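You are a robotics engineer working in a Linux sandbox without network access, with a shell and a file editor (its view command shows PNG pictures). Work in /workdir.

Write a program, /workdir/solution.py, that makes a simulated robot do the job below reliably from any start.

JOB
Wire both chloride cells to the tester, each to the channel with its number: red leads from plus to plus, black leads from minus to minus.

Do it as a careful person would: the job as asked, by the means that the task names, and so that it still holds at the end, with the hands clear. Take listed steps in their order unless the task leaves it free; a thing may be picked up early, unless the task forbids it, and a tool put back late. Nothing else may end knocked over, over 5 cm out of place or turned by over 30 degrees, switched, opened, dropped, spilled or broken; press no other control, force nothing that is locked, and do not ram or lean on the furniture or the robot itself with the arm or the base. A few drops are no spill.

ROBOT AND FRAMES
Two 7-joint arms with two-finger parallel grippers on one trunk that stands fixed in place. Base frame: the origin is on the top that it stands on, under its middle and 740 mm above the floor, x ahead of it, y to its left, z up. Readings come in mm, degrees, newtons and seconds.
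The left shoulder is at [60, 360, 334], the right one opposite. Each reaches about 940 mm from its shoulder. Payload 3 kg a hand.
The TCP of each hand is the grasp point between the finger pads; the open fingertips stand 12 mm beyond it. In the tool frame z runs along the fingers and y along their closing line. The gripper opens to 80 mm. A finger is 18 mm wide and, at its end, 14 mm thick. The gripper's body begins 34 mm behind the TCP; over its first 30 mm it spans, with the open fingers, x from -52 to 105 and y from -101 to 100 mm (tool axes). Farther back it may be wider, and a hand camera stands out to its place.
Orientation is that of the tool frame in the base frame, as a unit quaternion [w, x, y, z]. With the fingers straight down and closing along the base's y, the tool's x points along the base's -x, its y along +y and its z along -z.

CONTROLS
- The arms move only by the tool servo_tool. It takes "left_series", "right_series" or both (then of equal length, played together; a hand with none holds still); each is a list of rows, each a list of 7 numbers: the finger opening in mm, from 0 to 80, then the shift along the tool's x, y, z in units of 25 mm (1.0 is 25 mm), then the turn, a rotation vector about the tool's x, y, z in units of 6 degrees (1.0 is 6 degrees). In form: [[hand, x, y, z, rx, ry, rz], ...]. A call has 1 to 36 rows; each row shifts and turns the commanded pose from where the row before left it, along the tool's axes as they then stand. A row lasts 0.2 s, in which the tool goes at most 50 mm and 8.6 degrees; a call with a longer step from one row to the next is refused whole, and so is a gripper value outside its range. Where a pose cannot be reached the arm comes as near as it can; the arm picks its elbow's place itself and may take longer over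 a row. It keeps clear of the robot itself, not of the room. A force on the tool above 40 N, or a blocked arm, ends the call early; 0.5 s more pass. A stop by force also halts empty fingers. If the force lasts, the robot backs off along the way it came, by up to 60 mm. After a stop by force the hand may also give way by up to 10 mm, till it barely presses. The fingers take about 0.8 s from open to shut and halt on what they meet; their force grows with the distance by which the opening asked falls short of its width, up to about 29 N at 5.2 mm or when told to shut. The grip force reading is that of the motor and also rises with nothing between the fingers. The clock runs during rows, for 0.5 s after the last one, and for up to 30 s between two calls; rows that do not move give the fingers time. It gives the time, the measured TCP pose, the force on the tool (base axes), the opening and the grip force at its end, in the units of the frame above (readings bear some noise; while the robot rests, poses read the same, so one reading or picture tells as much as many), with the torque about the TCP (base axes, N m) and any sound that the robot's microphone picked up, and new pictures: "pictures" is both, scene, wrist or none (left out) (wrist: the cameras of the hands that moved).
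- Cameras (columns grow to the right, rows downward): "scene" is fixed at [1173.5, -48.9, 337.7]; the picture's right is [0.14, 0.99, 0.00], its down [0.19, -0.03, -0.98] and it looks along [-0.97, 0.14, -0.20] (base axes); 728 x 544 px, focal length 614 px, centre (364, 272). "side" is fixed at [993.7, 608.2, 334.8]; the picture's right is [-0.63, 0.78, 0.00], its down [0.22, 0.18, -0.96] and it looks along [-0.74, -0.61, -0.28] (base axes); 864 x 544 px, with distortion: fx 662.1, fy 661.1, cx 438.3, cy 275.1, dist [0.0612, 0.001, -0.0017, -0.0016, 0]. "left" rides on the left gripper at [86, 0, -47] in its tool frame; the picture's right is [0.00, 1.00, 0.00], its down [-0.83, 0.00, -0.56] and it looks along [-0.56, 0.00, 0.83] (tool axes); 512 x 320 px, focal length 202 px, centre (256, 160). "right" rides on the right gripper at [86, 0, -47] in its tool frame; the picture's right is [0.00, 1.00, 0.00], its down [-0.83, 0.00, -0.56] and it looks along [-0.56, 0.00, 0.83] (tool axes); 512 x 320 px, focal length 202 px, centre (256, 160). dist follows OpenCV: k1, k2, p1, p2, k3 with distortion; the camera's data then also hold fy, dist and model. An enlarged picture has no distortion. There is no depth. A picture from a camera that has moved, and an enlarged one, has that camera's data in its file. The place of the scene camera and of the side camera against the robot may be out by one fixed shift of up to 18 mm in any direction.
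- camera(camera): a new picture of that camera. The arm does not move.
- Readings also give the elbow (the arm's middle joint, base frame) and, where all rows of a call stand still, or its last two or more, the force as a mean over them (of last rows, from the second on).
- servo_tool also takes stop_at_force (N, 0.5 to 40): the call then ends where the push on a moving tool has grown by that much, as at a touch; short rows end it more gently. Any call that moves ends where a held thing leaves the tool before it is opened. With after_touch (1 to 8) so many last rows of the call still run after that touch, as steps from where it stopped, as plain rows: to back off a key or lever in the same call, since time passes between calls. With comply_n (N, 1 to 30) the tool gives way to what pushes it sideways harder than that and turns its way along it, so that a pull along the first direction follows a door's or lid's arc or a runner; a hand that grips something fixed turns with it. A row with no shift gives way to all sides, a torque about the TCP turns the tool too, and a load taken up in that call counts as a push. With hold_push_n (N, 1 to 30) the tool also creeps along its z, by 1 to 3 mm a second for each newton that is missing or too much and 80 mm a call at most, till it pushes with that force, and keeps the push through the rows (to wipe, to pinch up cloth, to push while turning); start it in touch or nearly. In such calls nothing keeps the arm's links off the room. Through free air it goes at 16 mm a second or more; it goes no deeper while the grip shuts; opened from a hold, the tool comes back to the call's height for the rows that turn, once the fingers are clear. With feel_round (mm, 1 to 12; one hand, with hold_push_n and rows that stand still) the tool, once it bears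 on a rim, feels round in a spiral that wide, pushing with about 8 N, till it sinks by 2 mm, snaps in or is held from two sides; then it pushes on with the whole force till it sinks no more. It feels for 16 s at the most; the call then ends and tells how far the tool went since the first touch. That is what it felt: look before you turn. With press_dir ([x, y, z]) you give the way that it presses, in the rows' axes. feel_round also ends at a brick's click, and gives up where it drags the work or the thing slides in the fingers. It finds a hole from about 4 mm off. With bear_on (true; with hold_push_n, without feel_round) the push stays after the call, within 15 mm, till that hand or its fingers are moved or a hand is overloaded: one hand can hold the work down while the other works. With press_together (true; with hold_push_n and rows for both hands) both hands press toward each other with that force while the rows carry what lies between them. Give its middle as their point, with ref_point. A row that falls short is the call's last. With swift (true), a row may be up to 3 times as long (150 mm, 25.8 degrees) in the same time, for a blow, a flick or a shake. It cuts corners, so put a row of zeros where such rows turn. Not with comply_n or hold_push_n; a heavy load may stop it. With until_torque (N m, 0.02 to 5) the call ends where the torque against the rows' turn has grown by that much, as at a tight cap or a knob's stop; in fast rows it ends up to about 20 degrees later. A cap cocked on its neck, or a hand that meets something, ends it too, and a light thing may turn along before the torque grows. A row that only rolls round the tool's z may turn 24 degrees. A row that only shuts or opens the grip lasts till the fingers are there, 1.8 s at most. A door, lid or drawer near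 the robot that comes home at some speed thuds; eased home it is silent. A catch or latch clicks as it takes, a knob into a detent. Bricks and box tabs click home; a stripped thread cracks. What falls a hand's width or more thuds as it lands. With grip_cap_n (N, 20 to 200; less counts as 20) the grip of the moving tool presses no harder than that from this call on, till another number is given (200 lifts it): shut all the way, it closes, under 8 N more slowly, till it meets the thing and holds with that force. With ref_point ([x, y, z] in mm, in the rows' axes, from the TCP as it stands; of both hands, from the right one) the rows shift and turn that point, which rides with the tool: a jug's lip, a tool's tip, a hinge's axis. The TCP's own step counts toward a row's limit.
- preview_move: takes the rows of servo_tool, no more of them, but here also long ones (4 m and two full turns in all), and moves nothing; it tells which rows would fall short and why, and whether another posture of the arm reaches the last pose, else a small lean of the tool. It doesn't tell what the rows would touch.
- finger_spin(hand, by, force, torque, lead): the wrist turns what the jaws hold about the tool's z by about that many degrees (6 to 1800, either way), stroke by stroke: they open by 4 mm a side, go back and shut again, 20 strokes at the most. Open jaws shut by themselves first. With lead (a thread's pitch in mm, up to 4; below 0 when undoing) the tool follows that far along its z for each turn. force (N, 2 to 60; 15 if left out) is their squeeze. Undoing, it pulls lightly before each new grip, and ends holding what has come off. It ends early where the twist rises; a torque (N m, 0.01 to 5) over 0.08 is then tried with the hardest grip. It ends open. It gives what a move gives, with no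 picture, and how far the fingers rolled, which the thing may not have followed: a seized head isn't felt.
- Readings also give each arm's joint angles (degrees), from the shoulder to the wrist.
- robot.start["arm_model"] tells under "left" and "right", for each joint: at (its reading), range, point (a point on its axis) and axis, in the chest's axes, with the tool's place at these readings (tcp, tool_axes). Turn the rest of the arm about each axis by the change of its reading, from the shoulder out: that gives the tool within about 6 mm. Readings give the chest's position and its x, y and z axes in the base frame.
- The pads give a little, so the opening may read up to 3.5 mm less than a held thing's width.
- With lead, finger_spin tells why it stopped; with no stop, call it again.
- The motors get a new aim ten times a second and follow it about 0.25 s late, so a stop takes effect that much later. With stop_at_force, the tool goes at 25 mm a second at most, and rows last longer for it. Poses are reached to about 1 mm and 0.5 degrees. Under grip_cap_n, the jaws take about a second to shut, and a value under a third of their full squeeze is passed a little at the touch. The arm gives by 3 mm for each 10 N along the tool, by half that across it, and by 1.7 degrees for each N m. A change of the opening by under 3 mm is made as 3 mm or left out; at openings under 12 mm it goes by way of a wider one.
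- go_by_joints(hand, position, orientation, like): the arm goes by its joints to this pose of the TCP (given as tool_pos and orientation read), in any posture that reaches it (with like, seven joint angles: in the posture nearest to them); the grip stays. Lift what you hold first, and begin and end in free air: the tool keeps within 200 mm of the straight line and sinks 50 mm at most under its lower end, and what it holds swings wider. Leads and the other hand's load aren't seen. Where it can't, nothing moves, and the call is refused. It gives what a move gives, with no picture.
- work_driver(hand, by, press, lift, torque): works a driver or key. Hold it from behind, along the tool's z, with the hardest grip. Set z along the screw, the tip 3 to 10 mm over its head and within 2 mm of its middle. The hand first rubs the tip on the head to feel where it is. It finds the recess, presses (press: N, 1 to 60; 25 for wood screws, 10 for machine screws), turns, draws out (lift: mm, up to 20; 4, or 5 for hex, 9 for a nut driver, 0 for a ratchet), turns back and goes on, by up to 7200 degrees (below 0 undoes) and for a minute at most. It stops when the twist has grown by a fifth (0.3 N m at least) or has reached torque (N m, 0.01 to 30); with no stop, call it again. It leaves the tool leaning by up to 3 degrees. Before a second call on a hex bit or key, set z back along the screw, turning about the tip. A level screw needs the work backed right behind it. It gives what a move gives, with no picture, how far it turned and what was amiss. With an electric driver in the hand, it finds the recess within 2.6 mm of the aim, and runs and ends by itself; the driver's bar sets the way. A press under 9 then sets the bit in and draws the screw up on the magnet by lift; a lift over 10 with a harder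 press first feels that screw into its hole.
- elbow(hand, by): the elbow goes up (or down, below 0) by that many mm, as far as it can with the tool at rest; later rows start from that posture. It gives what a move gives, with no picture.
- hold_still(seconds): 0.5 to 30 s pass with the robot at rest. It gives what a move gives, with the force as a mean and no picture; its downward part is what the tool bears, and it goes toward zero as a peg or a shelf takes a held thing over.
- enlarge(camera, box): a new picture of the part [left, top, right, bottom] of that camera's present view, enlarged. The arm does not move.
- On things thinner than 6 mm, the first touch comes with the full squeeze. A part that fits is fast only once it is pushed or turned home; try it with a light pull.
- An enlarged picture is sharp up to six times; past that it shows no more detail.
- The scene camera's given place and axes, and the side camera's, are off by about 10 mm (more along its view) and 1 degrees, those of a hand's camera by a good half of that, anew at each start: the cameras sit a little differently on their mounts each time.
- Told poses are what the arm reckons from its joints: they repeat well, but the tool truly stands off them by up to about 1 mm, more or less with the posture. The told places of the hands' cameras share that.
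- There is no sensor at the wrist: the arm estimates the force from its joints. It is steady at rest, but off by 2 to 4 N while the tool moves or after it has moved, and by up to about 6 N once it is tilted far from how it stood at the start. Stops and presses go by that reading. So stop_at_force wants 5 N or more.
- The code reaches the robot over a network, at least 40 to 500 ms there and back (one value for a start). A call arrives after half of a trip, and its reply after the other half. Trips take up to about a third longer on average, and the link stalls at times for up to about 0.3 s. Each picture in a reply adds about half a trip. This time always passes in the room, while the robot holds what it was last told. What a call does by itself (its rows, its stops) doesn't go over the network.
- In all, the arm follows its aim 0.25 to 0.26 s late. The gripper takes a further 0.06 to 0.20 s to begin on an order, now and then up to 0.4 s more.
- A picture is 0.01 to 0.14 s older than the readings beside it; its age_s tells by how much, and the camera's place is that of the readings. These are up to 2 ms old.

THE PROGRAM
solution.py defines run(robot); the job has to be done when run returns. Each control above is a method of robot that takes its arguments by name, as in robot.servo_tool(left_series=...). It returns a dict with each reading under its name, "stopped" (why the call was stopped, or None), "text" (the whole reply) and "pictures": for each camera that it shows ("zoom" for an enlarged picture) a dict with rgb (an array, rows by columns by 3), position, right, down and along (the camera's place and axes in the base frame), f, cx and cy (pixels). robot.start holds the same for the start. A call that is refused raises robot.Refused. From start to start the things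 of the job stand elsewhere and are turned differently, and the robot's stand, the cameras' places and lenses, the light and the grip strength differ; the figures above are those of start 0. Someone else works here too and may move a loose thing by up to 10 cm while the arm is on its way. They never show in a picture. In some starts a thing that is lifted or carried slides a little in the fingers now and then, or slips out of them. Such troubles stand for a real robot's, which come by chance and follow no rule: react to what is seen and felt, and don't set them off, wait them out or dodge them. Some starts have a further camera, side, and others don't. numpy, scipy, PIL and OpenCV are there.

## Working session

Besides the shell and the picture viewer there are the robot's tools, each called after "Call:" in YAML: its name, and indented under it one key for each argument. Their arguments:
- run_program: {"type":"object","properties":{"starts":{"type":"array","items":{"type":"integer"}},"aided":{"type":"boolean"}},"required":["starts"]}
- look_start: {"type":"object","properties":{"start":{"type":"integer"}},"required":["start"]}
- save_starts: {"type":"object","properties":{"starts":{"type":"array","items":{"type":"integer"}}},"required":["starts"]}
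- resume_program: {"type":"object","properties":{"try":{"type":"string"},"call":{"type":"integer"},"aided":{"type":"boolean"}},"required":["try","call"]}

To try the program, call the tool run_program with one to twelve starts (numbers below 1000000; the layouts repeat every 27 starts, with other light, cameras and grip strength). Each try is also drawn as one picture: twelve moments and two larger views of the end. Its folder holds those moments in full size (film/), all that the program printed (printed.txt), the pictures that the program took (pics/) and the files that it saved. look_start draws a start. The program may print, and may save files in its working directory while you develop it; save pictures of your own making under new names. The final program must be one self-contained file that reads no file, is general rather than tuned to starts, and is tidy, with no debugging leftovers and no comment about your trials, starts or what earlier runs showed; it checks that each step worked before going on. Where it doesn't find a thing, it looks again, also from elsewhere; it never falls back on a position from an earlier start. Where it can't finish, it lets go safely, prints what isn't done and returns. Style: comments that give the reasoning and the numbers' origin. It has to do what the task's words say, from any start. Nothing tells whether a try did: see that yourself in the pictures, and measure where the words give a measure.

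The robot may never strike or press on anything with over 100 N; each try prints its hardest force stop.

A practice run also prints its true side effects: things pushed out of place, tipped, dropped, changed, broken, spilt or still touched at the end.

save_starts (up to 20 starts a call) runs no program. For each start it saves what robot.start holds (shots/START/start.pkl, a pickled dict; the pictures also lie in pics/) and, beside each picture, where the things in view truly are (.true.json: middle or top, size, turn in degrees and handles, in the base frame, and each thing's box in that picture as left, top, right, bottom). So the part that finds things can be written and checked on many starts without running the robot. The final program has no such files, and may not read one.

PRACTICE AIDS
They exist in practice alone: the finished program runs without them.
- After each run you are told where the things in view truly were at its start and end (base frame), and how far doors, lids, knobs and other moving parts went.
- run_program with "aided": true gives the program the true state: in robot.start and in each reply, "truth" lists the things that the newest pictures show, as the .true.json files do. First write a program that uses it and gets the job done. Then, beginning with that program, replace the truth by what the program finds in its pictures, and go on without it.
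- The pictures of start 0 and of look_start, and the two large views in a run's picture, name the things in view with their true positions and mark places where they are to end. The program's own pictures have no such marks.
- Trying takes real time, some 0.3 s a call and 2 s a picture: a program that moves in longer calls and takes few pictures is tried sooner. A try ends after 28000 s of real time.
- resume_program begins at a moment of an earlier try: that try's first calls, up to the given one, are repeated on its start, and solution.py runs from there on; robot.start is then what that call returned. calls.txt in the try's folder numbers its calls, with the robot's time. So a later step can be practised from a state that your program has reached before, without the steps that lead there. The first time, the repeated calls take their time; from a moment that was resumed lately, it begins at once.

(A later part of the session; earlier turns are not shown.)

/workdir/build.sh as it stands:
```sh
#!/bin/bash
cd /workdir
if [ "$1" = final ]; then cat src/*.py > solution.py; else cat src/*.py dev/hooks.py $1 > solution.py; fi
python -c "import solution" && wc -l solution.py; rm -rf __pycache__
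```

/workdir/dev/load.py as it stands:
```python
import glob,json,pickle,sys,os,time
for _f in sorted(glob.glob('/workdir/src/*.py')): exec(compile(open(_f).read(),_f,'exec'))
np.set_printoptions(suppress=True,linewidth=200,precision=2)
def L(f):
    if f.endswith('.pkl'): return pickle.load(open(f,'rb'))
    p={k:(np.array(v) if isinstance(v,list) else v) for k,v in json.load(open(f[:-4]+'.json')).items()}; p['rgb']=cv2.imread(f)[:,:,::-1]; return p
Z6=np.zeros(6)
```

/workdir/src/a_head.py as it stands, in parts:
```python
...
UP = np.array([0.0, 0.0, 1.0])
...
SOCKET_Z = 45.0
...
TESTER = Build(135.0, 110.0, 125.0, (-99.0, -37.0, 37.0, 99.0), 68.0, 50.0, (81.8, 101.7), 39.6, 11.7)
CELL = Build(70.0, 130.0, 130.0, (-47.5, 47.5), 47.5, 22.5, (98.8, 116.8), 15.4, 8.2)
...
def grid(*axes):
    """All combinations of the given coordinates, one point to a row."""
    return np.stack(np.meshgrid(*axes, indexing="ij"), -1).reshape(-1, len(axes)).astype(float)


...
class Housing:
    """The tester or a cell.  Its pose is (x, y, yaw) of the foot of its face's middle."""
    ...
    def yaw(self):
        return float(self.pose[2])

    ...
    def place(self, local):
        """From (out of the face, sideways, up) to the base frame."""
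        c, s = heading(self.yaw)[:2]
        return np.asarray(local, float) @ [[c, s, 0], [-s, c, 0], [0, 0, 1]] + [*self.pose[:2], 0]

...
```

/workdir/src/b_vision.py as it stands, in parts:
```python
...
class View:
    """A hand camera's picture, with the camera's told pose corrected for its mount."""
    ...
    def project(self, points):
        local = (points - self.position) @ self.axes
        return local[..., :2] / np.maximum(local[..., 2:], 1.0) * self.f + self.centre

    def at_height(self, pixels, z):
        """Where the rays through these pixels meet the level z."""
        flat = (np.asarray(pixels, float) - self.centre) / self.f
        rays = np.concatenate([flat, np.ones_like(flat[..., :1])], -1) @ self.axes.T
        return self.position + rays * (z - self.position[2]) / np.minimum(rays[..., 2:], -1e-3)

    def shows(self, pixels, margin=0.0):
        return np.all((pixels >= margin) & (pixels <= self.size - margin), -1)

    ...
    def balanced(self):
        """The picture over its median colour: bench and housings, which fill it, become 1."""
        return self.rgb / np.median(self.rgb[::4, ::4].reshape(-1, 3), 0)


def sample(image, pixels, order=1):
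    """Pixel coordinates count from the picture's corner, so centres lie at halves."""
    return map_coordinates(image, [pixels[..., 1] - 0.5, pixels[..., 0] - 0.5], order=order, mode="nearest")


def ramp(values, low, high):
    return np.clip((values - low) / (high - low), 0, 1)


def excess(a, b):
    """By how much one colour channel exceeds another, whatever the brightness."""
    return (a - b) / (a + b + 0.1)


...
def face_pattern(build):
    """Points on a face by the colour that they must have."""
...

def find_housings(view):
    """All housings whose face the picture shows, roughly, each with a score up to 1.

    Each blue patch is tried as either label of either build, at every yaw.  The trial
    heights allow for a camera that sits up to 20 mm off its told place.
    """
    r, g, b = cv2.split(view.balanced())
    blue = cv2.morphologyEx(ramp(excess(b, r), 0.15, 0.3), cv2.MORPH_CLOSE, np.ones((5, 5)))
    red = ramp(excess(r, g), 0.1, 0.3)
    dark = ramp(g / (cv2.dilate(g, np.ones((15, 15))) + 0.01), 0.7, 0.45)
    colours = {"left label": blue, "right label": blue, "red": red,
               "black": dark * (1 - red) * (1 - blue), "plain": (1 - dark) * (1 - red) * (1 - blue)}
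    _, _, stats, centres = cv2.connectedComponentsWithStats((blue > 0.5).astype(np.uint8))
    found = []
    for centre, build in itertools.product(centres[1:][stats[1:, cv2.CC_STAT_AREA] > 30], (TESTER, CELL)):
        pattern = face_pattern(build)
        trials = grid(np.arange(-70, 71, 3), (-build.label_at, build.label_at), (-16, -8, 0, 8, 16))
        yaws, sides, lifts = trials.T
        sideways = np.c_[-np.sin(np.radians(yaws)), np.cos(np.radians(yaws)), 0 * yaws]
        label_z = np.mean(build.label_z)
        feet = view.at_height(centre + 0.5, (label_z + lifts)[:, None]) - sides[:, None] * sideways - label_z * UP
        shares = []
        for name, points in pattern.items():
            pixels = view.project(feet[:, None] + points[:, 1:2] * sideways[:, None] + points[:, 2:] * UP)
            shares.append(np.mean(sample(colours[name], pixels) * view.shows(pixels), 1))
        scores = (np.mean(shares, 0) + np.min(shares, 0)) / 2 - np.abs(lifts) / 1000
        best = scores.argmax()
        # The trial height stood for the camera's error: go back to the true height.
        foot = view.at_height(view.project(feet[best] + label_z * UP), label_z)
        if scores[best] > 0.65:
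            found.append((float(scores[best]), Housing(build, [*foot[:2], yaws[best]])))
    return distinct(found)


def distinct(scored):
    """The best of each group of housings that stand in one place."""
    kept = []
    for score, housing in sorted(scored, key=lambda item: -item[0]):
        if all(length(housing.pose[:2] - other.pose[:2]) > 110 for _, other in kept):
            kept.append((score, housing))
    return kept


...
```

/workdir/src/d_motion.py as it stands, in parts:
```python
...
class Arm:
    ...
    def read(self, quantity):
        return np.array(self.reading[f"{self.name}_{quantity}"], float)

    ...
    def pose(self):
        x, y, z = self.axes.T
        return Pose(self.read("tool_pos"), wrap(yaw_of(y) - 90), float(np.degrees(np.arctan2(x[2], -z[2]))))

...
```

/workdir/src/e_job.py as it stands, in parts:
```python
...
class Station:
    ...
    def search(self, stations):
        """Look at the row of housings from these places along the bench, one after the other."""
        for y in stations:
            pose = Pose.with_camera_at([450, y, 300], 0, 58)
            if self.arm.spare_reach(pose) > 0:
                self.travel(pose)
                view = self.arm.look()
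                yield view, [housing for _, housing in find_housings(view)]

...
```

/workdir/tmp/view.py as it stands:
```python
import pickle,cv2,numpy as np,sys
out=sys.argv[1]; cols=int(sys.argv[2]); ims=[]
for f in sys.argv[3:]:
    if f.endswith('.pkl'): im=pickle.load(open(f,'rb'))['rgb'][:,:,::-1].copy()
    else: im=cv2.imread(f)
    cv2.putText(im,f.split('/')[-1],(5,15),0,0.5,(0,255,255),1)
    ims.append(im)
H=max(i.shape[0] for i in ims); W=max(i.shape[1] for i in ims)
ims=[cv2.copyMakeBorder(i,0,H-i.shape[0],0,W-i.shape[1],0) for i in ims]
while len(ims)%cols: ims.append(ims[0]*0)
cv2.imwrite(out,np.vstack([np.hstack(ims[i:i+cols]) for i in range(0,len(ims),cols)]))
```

View /workdir/tmp/v.png

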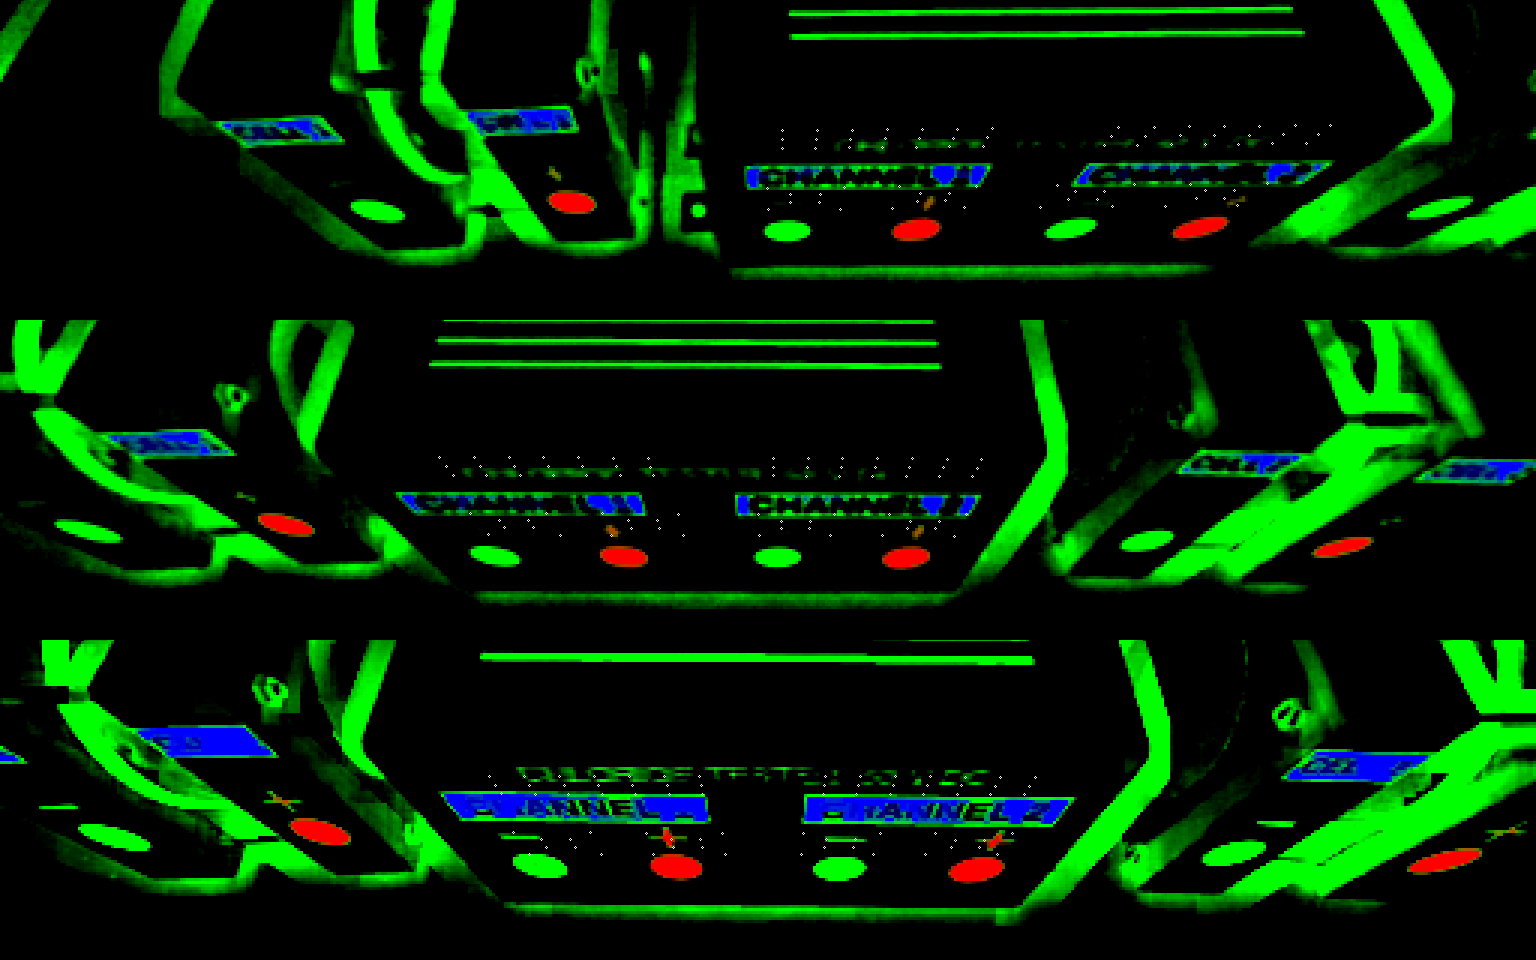

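```bash
cd /workdir && python - <<'E'
s=open('src/b_vision.py').read()
a=s.index("def find_housings"); b=s.index("def distinct")
s=s[:a]+'''def find_housings(view):
    """All housings whose face the picture shows, roughly, each with a score up to 1.

    Each blue patch is tried as a label and each red one as a plus socket, of either build
    and at every yaw.  The trial heights allow for a camera up to 20 mm off its told place.
    """
    r, g, b = cv2.split(cv2.GaussianBlur(view.balanced(), (0, 0), 0.6))
    # From afar the white lettering runs into the labels and leaves them a pale blue.
    blue = cv2.morphologyEx(ramp(excess(b, r), 0.06, 0.14), cv2.MORPH_CLOSE, np.ones((5, 5)))
    red = ramp(excess(r, g), 0.1, 0.3)
    dark = ramp(g / (cv2.dilate(g, np.ones((15, 15))) + 0.01), 0.7, 0.45)
    colours = {"left label": blue, "right label": blue, "red": red,
               "black": dark * (1 - red), "plain": (1 - dark) * (1 - red) * (1 - blue)}
    found = []
    for build in (TESTER, CELL):
        pattern = face_pattern(build)
        for mask, places, z in ((blue, (-build.label_at, build.label_at), np.mean(build.label_z)),
                                (red, build.sockets[1::2], SOCKET_Z)):
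            _, _, stats, centres = cv2.connectedComponentsWithStats((mask > 0.5).astype(np.uint8))
            yaws, sides, lifts = grid(np.arange(-70, 71, 2.5), places, np.arange(-18, 19, 6)).T
            sideways = np.c_[-np.sin(np.radians(yaws)), np.cos(np.radians(yaws)), 0 * yaws]
            for centre in centres[1:][stats[1:, cv2.CC_STAT_AREA] > 25] + 0.5:
                feet = view.at_height(centre, (z + lifts)[:, None]) - sides[:, None] * sideways - z * UP
                shares = []
                for name, points in pattern.items():
                    pixels = view.project(feet[:, None] + points[:, 1:2] * sideways[:, None] + points[:, 2:] * UP)
                    shares.append(np.mean(sample(colours[name], pixels) * view.shows(pixels), 1))
                scores = (np.mean(shares, 0) + np.min(shares, 0)) / 2 - np.abs(lifts) / 1000
                best = scores.argmax()
                # The trial height stood for the camera's error: go back to the true height.
                foot = view.at_height(view.project(feet[best] + z * UP), z)
                if scores[best] > 0.65:
                    found.append((float(scores[best]), Housing(build, [*foot[:2], yaws[best]])))
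    return distinct(found)


'''+s[b:]
open('src/b_vision.py','w').write(s)
E
cat > dev/t4.py <<'E'
exec(open('/workdir/dev/load.py').read())
for f in sorted(glob.glob('runs/010_start0/v*'))+sorted(glob.glob('runs/006*/f0*'))+sorted(glob.glob('runs/007*/c*[012].pkl')):
    t=time.time(); view=View(L(f),Z6)
    print(f[5:],[(round(s,2),'T' if h.build is TESTER else 'C',*h.pose.round().astype(int).tolist()) for s,h in find_housings(view)],round(time.time()-t,2))
E
python dev/t4.py
```

```text
010_start0/v001_search.pkl [(0.96, 'C', 302, -201, 2), (0.81, 'T', 316, 46, 0)] 0.13
010_start0/v002_search.pkl [(0.95, 'C', 302, -203, 2)] 0.12
010_start0/v003_search.pkl [(0.84, 'C', 308, 311, -2), (0.83, 'T', 316, 48, 0)] 0.15
010_start0/v004_search.pkl [(0.78, 'C', 302, -207, 2)] 0.06
010_start0/v005_search.pkl [(0.96, 'T', 311, 54, 0)] 0.12
010_start0/v006_search.pkl [(0.99, 'C', 302, 326, -2), (0.96, 'T', 310, 46, 0)] 0.11
010_start0/v007_search.pkl [(0.97, 'C', 292, -205, 2), (0.95, 'T', 312, 63, 0)] 0.09
010_start0/v008_search.pkl [(0.99, 'C', 300, 316, -2)] 0.08
006_start1/f0left.pkl [(0.99, 'C', 318, 406, -10), (0.99, 'T', 319, 145, 0)] 0.09
006_start1/f0right.pkl [] 0.06
006_start11/f0left.pkl [] 0.04
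006_start11/f0right.pkl [(0.95, 'C', 324, -400, 8), (0.92, 'T', 316, -144, 0)] 0.08
006_start13/f0left.pkl [] 0.07
006_start13/f0right.pkl [(1.0, 'T', 317, -48, 0), (1.0, 'C', 320, -310, -2)] 0.1
006_start15/f0left.pkl [(1.0, 'C', 337, 416, -5), (0.99, 'T', 322, 154, 0)] 0.09
006_start15/f0right.pkl [] 0.06
006_start4/f0left.pkl [] 0.07
006_start4/f0right.pkl [(1.0, 'T', 311, -155, 0), (1.0, 'C', 316, -386, 15)] 0.11
006_start9/f0left.pkl [(0.99, 'C', 324, 297, -5), (0.98, 'T', 311, 54, 0)] 0.1
006_start9/f0right.pkl [(0.91, 'C', 287, -200, 12)] 0.14
007_start0/cleft0.pkl [(0.99, 'C', 292, 320, -2)] 0.07
007_start0/cleft1.pkl [(0.67, 'C', 300, 326, -5)] 0.06
007_start0/cleft2.pkl [] 0.06
007_start0/cright0.pkl [(0.99, 'C', 302, -203, 2)] 0.06
007_start0/cright1.pkl [(0.98, 'C', 304, -205, 2)] 0.05
007_start0/cright2.pkl [(0.95, 'C', 304, -201, 2)] 0.05
```

```bash
cd /workdir && sed -i 's/\[450, y, 300\], 0, 58/[455, y, 275], 0, 58/' src/e_job.py && ./build.sh
```

```text
1425 solution.py
```

Call:
run_program:
  starts: [0]
  aided: true

```text
start 0: the program ran to its end; ended at 772 s after 550 calls; force stops 0; side effects: none; picture: runs/011_start0/film.png
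truly, at the start (base frame, mm): black lead middle [509.0, -234.0, 3.0]; black plug middle [408.0, -304.0, 7.0], turned 94.0 degrees; black plug middle [399.0, -181.0, 7.0], turned 94.0 degrees; red lead middle [492.0, 121.0, 4.0]; red plug middle [425.0, 19.0, 7.0], turned 116.0 degrees; red plug middle [369.0, 129.0, 7.0], turned 117.0 degrees; black lead middle [551.0, 26.0, 3.0]; black plug middle [447.0, -40.0, 7.0], turned 92.0 degrees; black plug middle [443.0, 84.0, 7.0], turned 92.0 degrees; red lead middle [534.0, 419.0, 3.0]; red plug middle [477.0, 310.0, 7.0], turned 122.0 degrees; red plug middle [411.0, 415.0, 7.0], turned 122.0 degrees; chloride cell middle [242.0, 318.0, 72.0], turned 88.0 degrees; chloride cell middle [235.0, -205.0, 72.0], turned 92.0 degrees
truly, at the end (base frame, mm): black lead middle [513.0, -229.0, 3.0]; black plug middle [418.0, -300.0, 7.0], turned 91.0 degrees; black plug middle [398.0, -177.0, 7.0], turned 98.0 degrees; red lead middle [516.0, -27.0, 4.0]; red plug middle [470.0, -117.0, 7.0], turned 114.0 degrees; red plug middle [394.0, -43.0, 7.0], turned 90.0 degrees; black lead middle [535.0, -51.0, 5.0]; black plug middle [496.0, 8.0, 6.0], turned -97.0 degrees; black plug middle [411.0, 7.0, 8.0], turned -137.0 degrees; red lead middle [557.0, 320.0, 3.0]; red plug middle [470.0, 251.0, 7.0], turned 99.0 degrees; red plug middle [438.0, 340.0, 7.0], turned 106.0 degrees; chloride cell middle [232.0, 316.0, 72.0], turned 91.0 degrees
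lug cell 2 plus [425.83 353.38   6.5 ] 12.0 1.0 [2, 3, 27, 27] t 550.7
held [13.01 -1.33 21.85] 4.135852179300894 skew 0 11.8 15.0
TROUBLE the socket is not where it was seen
plug cell 2 plus [381.5 400.5   6.5] 0.0 0.99 [1, 21, 28, 30] t 571.0
held [13.29 -1.33 22.46] 3.448473930387051 skew 0 11.8 15.1
TROUBLE the socket is not where it was seen
plug cell 2 plus [423.83 339.38   6.5 ] 12.0 1.0 [2, 17, 26, 28] t 591.6
TROUBLE the plug does not show between the fingers
plug channel 1 plus [355.83 127.38   6.5 ] 12.0 1.0 [4, 7, 26, 27] t 604.9
TROUBLE the plug does not show between the fingers
plug channel 1 plus [356.23 123.86   6.5 ] 18.0 1.0 [4, 9, 27, 28] t 618.5
TROUBLE the plug does not show between the fingers
plug channel 1 plus [356.23 123.86   6.5 ] 18.0 1.0 [4, 9, 27, 28] t 632.8
TROUBLE the plug does not show between the fingers
plug channel 1 plus [356.23 123.86   6.5 ] 18.0 1.0 [4, 9, 27, 28] t 646.5
held [12.64 -0.95 21.94] 3.5813870729078303 skew 0 11.8 15.2
aim channel 1 plus [-1.97 -0.5  -0.44]
align [0.25 0.18 0.5 ] by tool [ 0.36 -0.38  0.18] slid [-0.22 -0.18 -2.61 -1.35 -3.88  0.21]
probe 0 0 0.6 True [-0.6  0.9  1.9]
align [0.02 0.69 0.07] by tool [0.03 0.17 0.09] slid [-0.24 -0.12 -3.13 -1.5  -2.94  0.19]
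probe 0 1.8 -0.3 True [1.3 0.7 1.7]
align [0.26 0.02 0.92] by tool [ 0.29 -0.5   0.68] slid [-0.19 -0.11 -3.08 -1.43 -3.33  0.21]
probe 0 -1.8 -0.1 True [-0.5  2.4  1.4]
align [-0.01  0.5   0.18] by tool [ 0.06  0.19 -0.37] slid [-0.24 -0.   -2.48 -1.77 -3.81  0.25]
probe 1.8 0.9 -0.8 True [-1.4  1.5  0.4]
align [0.18 0.14 0.17] by tool [ 0.35 -0.17  0.08] slid [-0.21  0.01 -2.64 -1.73 -3.4   0.21]
probe -1.8 -0.9 6.8 True [-3.   3.3  1.2]
push -7.2 6.0 None False
push -6.5 8.7 None False
push -6.0 10.5 None False
push -5.4 12.6 None False
push -4.9 14.4 None False
push -0.9 9.8 snap False
push -0.9 13.4 None False
push -0.8 15.8 None False
push -0.8 20.0 None False
push -0.7 22.3 None False
TROUBLE the plug does not click home
plug channel 1 plus [437.35 -47.54   6.5 ] 42.0 0.89 [4, 32, 34] t 712.1
tug [437.3  -46.12   6.5 ] 37 back 80.0 hand 17 0.0 -> [452.   -88.12   6.5 ] 0
plug cell 1 plus [ 456.8 -117.6    6.5] 24.0 1.0 [4] t 731.7
TROUBLE the plug does not show between the fingers
plug cell 1 plus [ 456.8 -119.6    6.5] 24.0 1.0 [5] t 744.2
TROUBLE the plug does not show between the fingers
plug cell 1 plus [ 456.8 -123.6    6.5] 24.0 1.0 [5] t 756.7
TROUBLE the plug does not show between the fingers
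dragged None
dragged None
```

```bash
cd /workdir && head -50 runs/011_start0/printed.txt | cut -c1-260; cd runs/011_start0; ls v*pkl | head -50 | tr '\n' ' '; cd ../..; python tmp/view.py tmp/v.png 4 $(ls runs/011_start0/v*.pkl | sed -n '1,28p')
```

```text
survey [314.18  49.25  -0.21] [array([ 301.43, -201.91,    2.5 ]), array([306.25, 314.27,  -2.05])] [array([ 0.89, -2.18, -4.59, -0.48,  0.27, -0.07]), array([-3.15,  1.41, 11.96,  0.05, -0.42, -0.33])] ['cell 1 minus', 'channel 1 minus', 'cell 1 plus', 'chann
spots [array([ 393.58, -245.07,    6.5 ]), array([384.8,  69.4,   6.5]), array([433.54,  20.72,   6.5 ]), array([433.51, 357.  ,   6.5 ])]
plug cell 1 minus [ 399.58 -305.07    6.5 ] 6.0 0.99 [2, 24, 26] t 56.7
held [12.89  0.02 22.51] 1.1709468035852773 skew 0 11.8 15.4
aim cell 1 minus [-0.31  0.04 -0.02]
align [-0.51  0.1  -0.34] by tool [-0.23 -0.24 -0.09] slid [-1.18 -0.06  2.59  0.02  2.33  0.14]
probe 0 0 8.0 False [ 4.   2.2 -1.7]
push -6.2 12.8 None False
push -5.6 15.0 None False
push -4.7 15.1 None False
push -3.5 17.6 None False
push -2.6 19.4 None False
push -0.9 19.6 None False
push 0.7 19.3 None False
push 3.8 14.0 None False
push 5.7 14.0 None False
push 7.3 13.5 None False
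TROUBLE the plug does not click home
plug cell 1 minus [ 411.5 -245.5    6.5] 0.0 0.96 [2, 21, 22] t 90.5
held [13.17  0.88 22.2 ] -0.4274254711536174 skew 0 11.8 15.2
TROUBLE the socket is not where it was seen
plug cell 1 minus [ 409.5 -299.5    6.5] 0.0 0.97 [1, 28, 29, 48] t 111.4
held [12.78 -0.26 22.14] 1.5403463186939597 skew 0 11.8 15.3
TROUBLE the socket is not where it was seen
plug cell 1 minus [ 411.5 -245.5    6.5] 0.0 0.97 [2, 20, 23] t 131.8
held [12.96  0.14 22.36] 0.5464212392526364 skew 0 11.8 15.2
TROUBLE the socket is not where it was seen
plug cell 1 minus [ 409.5 -299.5    6.5] 0.0 0.95 [2, 28, 28, 37] t 152.2
held [13.89 -0.11 22.94] 1.1461007680990876 skew 0 11.8 15.2
TROUBLE the socket is not where it was seen
plug cell 1 minus [ 409.5 -245.5    6.5] 0.0 0.95 [2, 23, 23] t 173.4
held [13.7  -0.24 22.93] 1.981712946215291 skew 0 11.8 15.2
TROUBLE the socket is not where it was seen
plug cell 1 minus [ 409.58 -303.07    6.5 ] 6.0 0.98 [2, 28, 29, 36] t 193.3
held [13.57 -0.27 22.63] 1.80565522607084 skew 0 11.8 15.1
TROUBLE the socket is not where it was seen
plug cell 1 minus [ 409.5 -245.5    6.5] 0.0 0.98 [2, 21, 23] t 214.1
held [13.4   0.58 22.47] 0.509734877107747 skew 0 11.8 15.2
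TROUBLE the socket is not where it was seen
plug channel 2 minus [435.5 -39.5   6.5] 0.0 0.92 [3, 27, 29] t 235.7
held [13.19  0.66 22.55] -0.44424087722580397 skew 0 11.8 15.3
aim channel 2 minus [2.02 0.85 0.27]
align [-0.49 -0.27  0.09] by tool [-0.45 -0.36  0.1 ] slid [-1.   -0.05  0.59  0.16  7.36  0.06]
probe 0 0 7.1 True [-2.8  0.1  1.3]
push -7.6 8.7 None False
push -7.5 12.4 None False
push -7.4 14.3 None False
push -7.4 16.2 None False
push -7.1 19.9 None False
push -6.6 21.8 None False
v001_search.pkl v002_calibrate_camera.pkl v003_calibrate_camera.pkl v004_calibrate_camera.pkl v005_calibrate_camera.pkl v006_search.pkl v007_face_view.pkl v008_calibrate_camera.pkl v009_calibrate_camera.pkl v010_calibrate_camera.pkl v011_calibrate_camera.pkl v012_search.pkl v013_face_view.pkl v014_map_bench.pkl v015_map_bench.pkl v016_map_bench.pkl v017_map_bench.pkl v018_map_bench.pkl v019_hover_look.pkl v020_look_at_held.pkl v021_aim.pkl v022_look_at_held.pkl v023_map_bench.pkl v024_hover_look.pkl v025_look_at_held.pkl v026_aim.pkl v027_map_bench.pkl v028_hover_look.pkl v029_look_at_held.pkl v030_aim.pkl v031_map_bench.pkl v032_hover_look.pkl v033_look_at_held.pkl v034_aim.pkl v035_map_bench.pkl v036_hover_look.pkl v037_look_at_held.pkl v038_aim.pkl v039_map_bench.pkl v040_hover_look.pkl v041_look_at_held.pkl v042_aim.pkl v043_map_bench.pkl v044_hover_look.pkl v045_look_at_held.pkl v046_aim.pkl v047_map_bench.pkl v048_hover_look.pkl v049_look_at_held.pkl v050_aim.pkl 
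```

View /workdir/tmp/v.png

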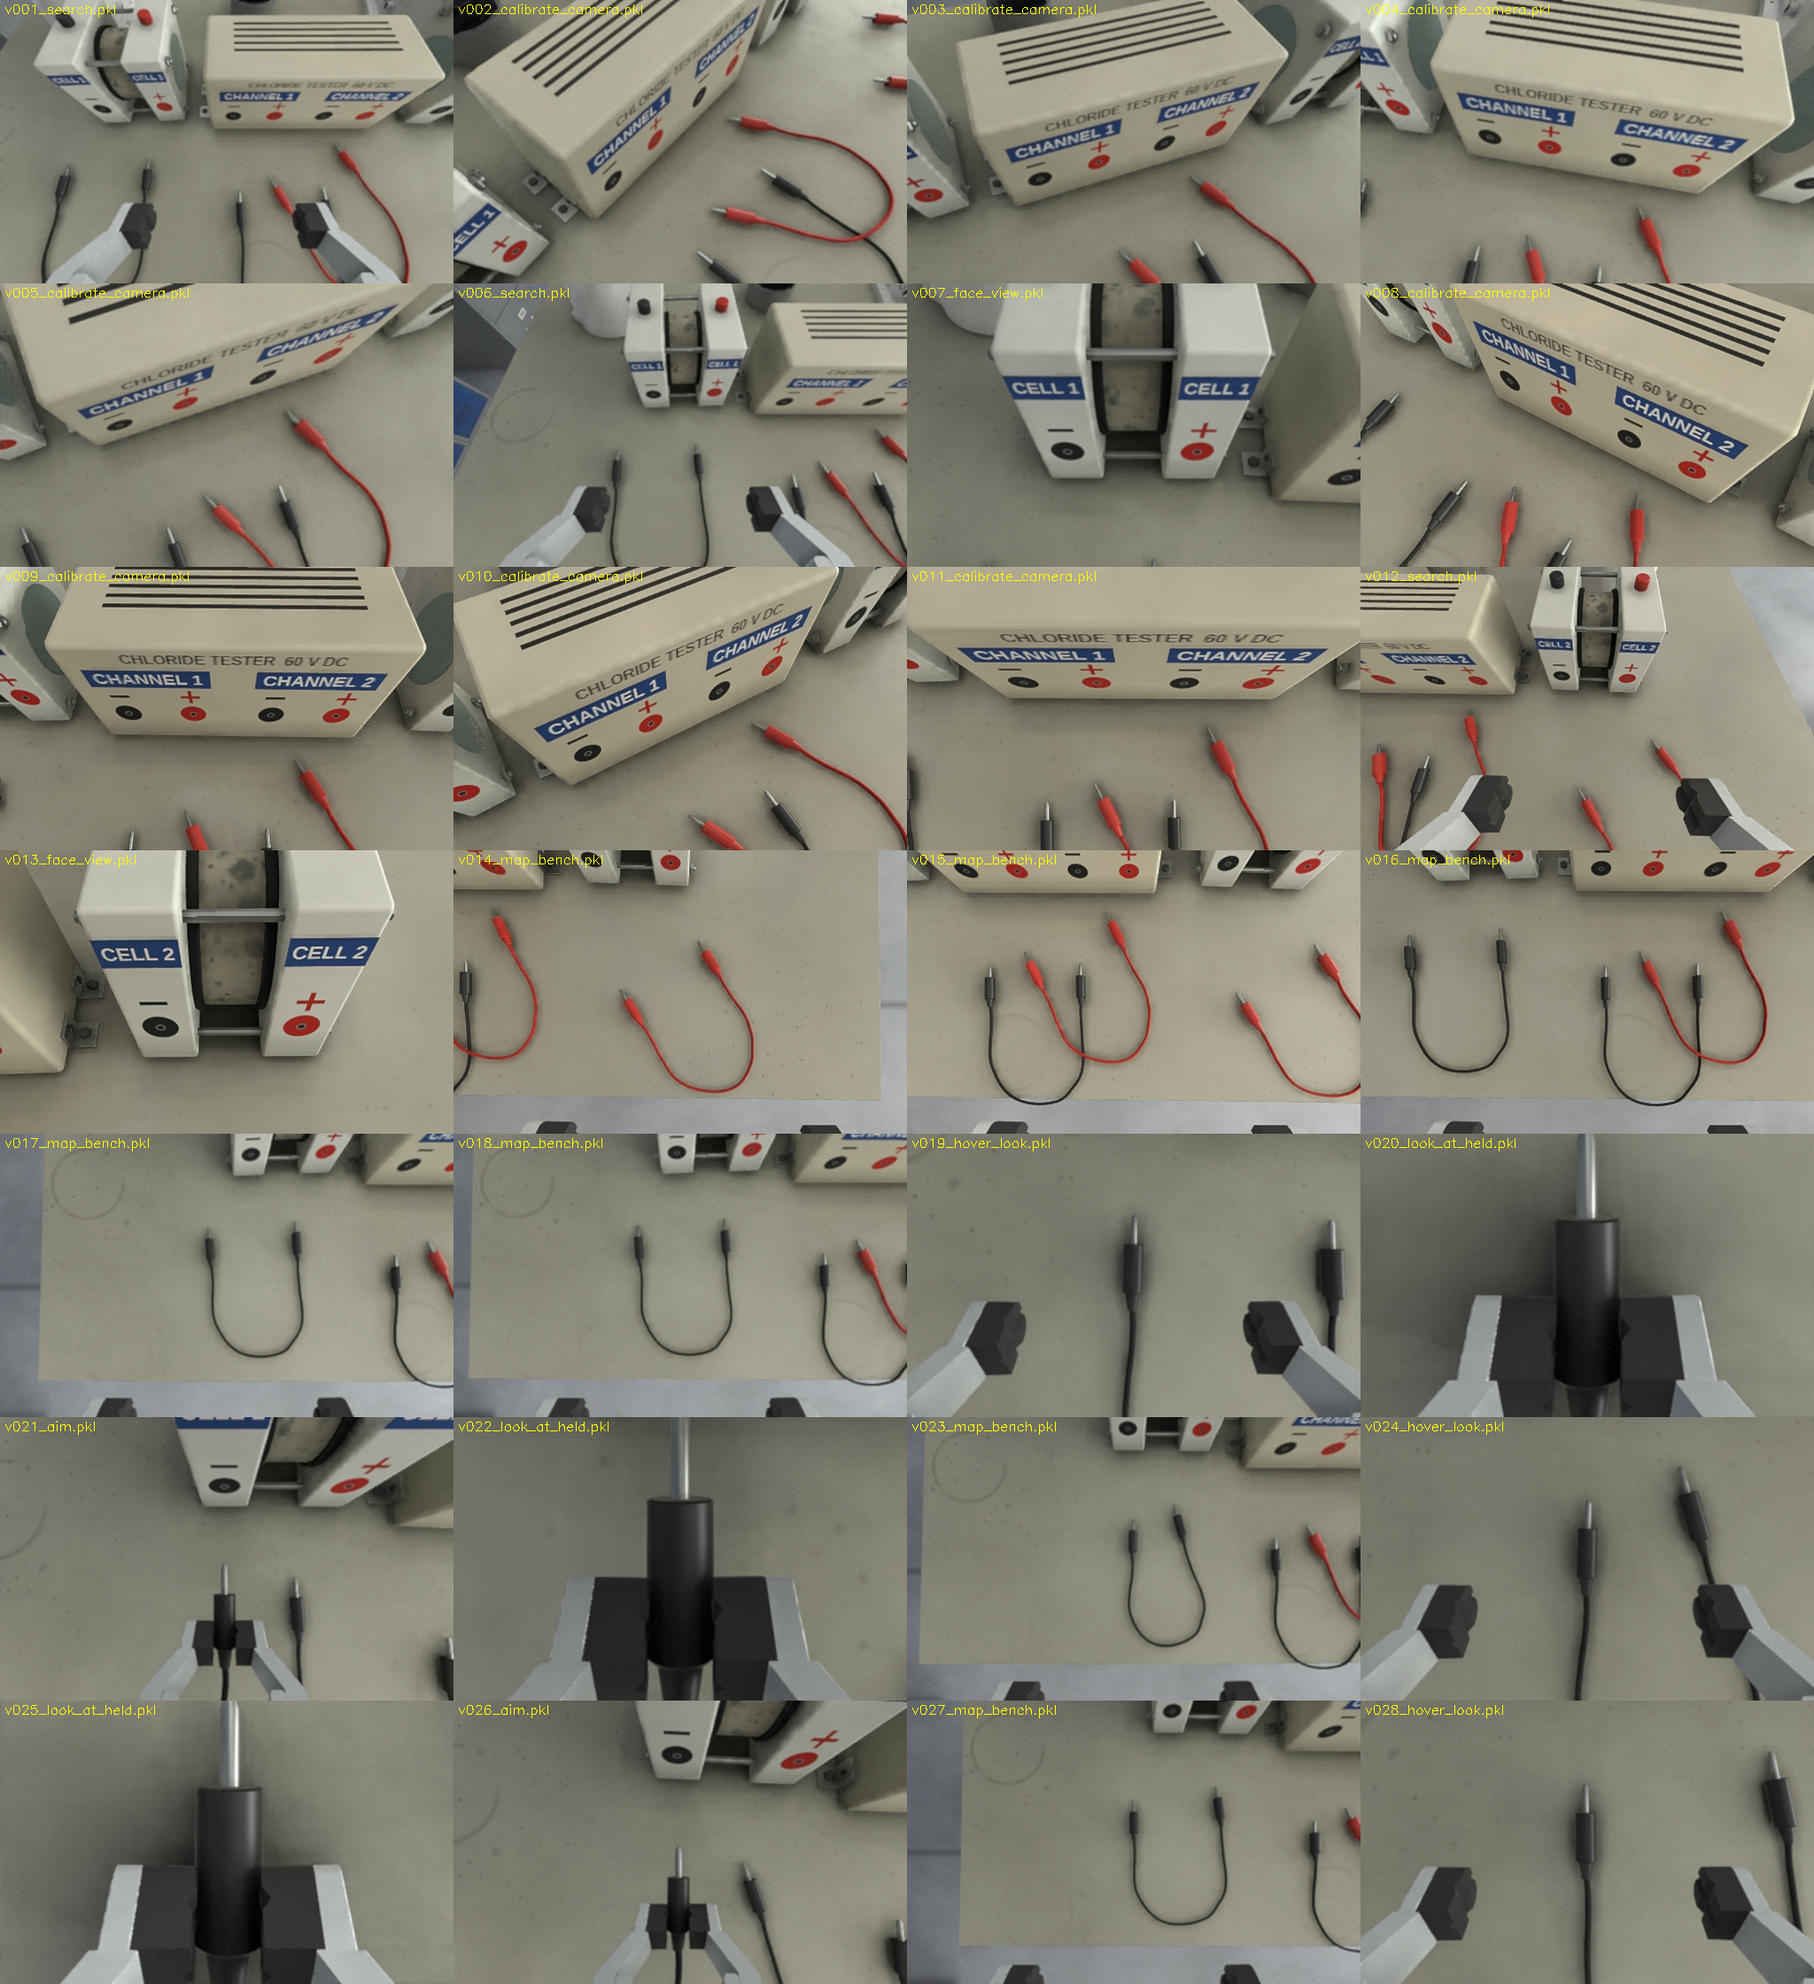

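```bash
cd /workdir && sed -n '50,135p' runs/011_start0/printed.txt | cut -c1-160 | grep -v "^plug\|not where"; cat dev/e3.py | head -40; grep -i "snap\|heard\|click" -r runs/00[345]*/printed.txt | cut -c1-200 | head
```

```text
push -6.6 21.8 None False
push -6.1 23.3 None False
push -4.6 23.1 None False
push -2.0 22.7 None False
push -0.4 22.0 None False
TROUBLE the plug does not click home
tug [441.48 135.91   6.5 ] -23 back 18 hand 7 0.0 -> [410.    79.91   6.5 ] 0
TROUBLE the fingers hold something else than the plug's body
TROUBLE the fingers hold something else than the plug's body
held [10.86  0.92 20.05] -0.31187091811727186 skew 0 11.5 14.9
aim channel 2 minus [-0.08  0.04 -0.01]
align [0.1  0.32 0.37] by tool [-0.05 -0.16  0.26] slid [ 0.06 -0.04  1.69  0.4  -3.67  0.05]
probe 0 0 6.7 False [ 6.1  1.9 -0.2]
push -4.9 11.1 None False
push -4.3 13.2 None False
push -4.2 16.9 None False
push -4.2 19.1 None False
push -4.0 22.8 None False
push -3.5 24.3 None False
push -2.7 25.0 None False
push -2.6 28.9 None False
TROUBLE the right hand fell short of its goal
tug [470.78 153.68   6.5 ] -25 back 8 hand -10 0.0 -> [466.   209.68   6.5 ] 0
TROUBLE the fingertips did not come down on the bench
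tug [470.82 153.77   6.5 ] -25 back 8 hand -10 0.0 -> [466.   209.77   6.5 ] 0
TROUBLE the fingertips did not come down on the bench
TROUBLE the plug does not show between the fingers
held [12.53 -0.82 21.88] 3.3838703015591065 skew 0 11.8 15.2
aim cell 2 plus [-0.76  0.51 -0.01]
align [0.35 0.25 0.28] by tool [ 0.42 -0.54  0.14] slid [-2.02 -0.17  1.37 -0.55  2.26  0.09]
probe 0 0 8.5 False [1.6 1.3 0.7]
push -5.7 9.4 None False
push -5.2 11.2 None False
push -4.4 13.5 None False
push -3.5 16.0 None False
push -2.7 16.7 None False
push -1.5 17.8 None False
push -0.5 18.0 None False
push 1.3 18.4 None False
push 5.0 13.4 None False
push 7.8 11.7 None False
TROUBLE the plug does not click home
TROUBLE the plug does not show between the fingers
TROUBLE the plug does not show between the fingers
TROUBLE the plug does not show between the fingers
held [13.01 -1.33 21.85] 4.135852179300894 skew 0 11.8 15.0
held [13.29 -1.33 22.46] 3.448473930387051 skew 0 11.8 15.1
TROUBLE the plug does not show between the fingers
TROUBLE the plug does not show between the fingers
TROUBLE the plug does not show between the fingers
TROUBLE the plug does not show between the fingers
held [12.64 -0.95 21.94] 3.5813870729078303 skew 0 11.8 15.2
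aim channel 1 plus [-1.97 -0.5  -0.44]
align [0.25 0.18 0.5 ] by tool [ 0.36 -0.38  0.18] slid [-0.22 -0.18 -2.61 -1.35 -3.88  0.21]
probe 0 0 0.6 True [-0.6  0.9  1.9]
align [0.02 0.69 0.07] by tool [0.03 0.17 0.09] slid [-0.24 -0.12 -3.13 -1.5  -2.94  0.19]
probe 0 1.8 -0.3 True [1.3 0.7 1.7]
align [0.26 0.02 0.92] by tool [ 0.29 -0.5   0.68] slid [-0.19 -0.11 -3.08 -1.43 -3.33  0.21]
probe 0 -1.8 -0.1 True [-0.5  2.4  1.4]
align [-0.01  0.5   0.18] by tool [ 0.06  0.19 -0.37] slid [-0.24 -0.   -2.48 -1.77 -3.81  0.25]
probe 1.8 0.9 -0.8 True [-1.4  1.5  0.4]
align [0.18 0.14 0.17] by tool [ 0.35 -0.17  0.08] slid [-0.21  0.01 -2.64 -1.73 -3.4   0.21]
probe -1.8 -0.9 6.8 True [-3.   3.3  1.2]
push -7.2 6.0 None False
def proj(p, X):
    d = np.array(X,float)-p['position']; z = d@p['along']
    return np.array([p['cx']+p['f']*(d@p['right'])/z, p['cy']+p['f']*(d@p['down'])/z])
def campose(g,h):
    p,R=g.pose(h)
    return dict(position=p+R@[86,0,-47], right=R@[0,1,0], down=R@[-.8264,0,-.5632], along=R@[-.5632,0,.8264], f=201.6,cx=256,cy=160)
def zoom(g,h,name,X,k):
    u,v=proj(campose(g,h),X); w,hh=256/k,160/k
    u=np.clip(u,w,512-w); v=np.clip(v,hh,320-hh)
    return g.snap(h,name,[u-w,v-hh,u+w,v+hh])
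def tr(robot):
    for t in robot.camera(camera='side')['truth']:
        if (t['name']=='black plug' and t['centre'][2]>20) or (t['name']=='chloride cell' and t['centre'][1]<0): print('   ',t['name'],t['centre'],t['yaw'],t['tilt'],t['foot_top_z'])
def run(robot):
    g = Rig(robot); h='right'; g.grip[h]=0
    if 'right_tool_pos' not in g.last: g.last=robot.hold_still(seconds=.5)
    R=ori(2,42); n=np.array([np.cos(.035),np.sin(.035),0])
    T=np.array([298.5,-154.8,54.6])+35.1*n
    g.move(h,[(T+n*25,R)],step=15); g.move(h,[(T+n*25,R)]); g.show(h)
    zoom(g,h,'a',T-n*22-[0,0,10],2)
    g.move(h,[(T+n*3,R)],step=15); g.show(h)
    zoom(g,h,'b',T-n*22-[0,0,10],2)
    d=(R.T@(-n)*1.5/25).tolist()
    for i in range(19):
        g.last=robot.servo_tool(right_series=[[0,*d,0,0,0]]+[[0]*7]*3); l=g.last
        print(i,round(-3+1.5*(i+1),1),(T-l['right_tool_pos']).round(1),l['right_contact_force'],l['right_gripper_width'],l['stopped'],[k for k in l if 'sound' in k or 'click' in k or 'hear' in k])
        if i%6==5: tr(robot)
    print(l['text'])
    zoom(g,h,'c',T-n*22-[0,0,10],2)
    tr(robot)
runs/004_start0/printed.txt:16 22.5 [18.1  0.5 -0.9] [10.6, -0.4, 1.5] 11.8 None ['heard']
```

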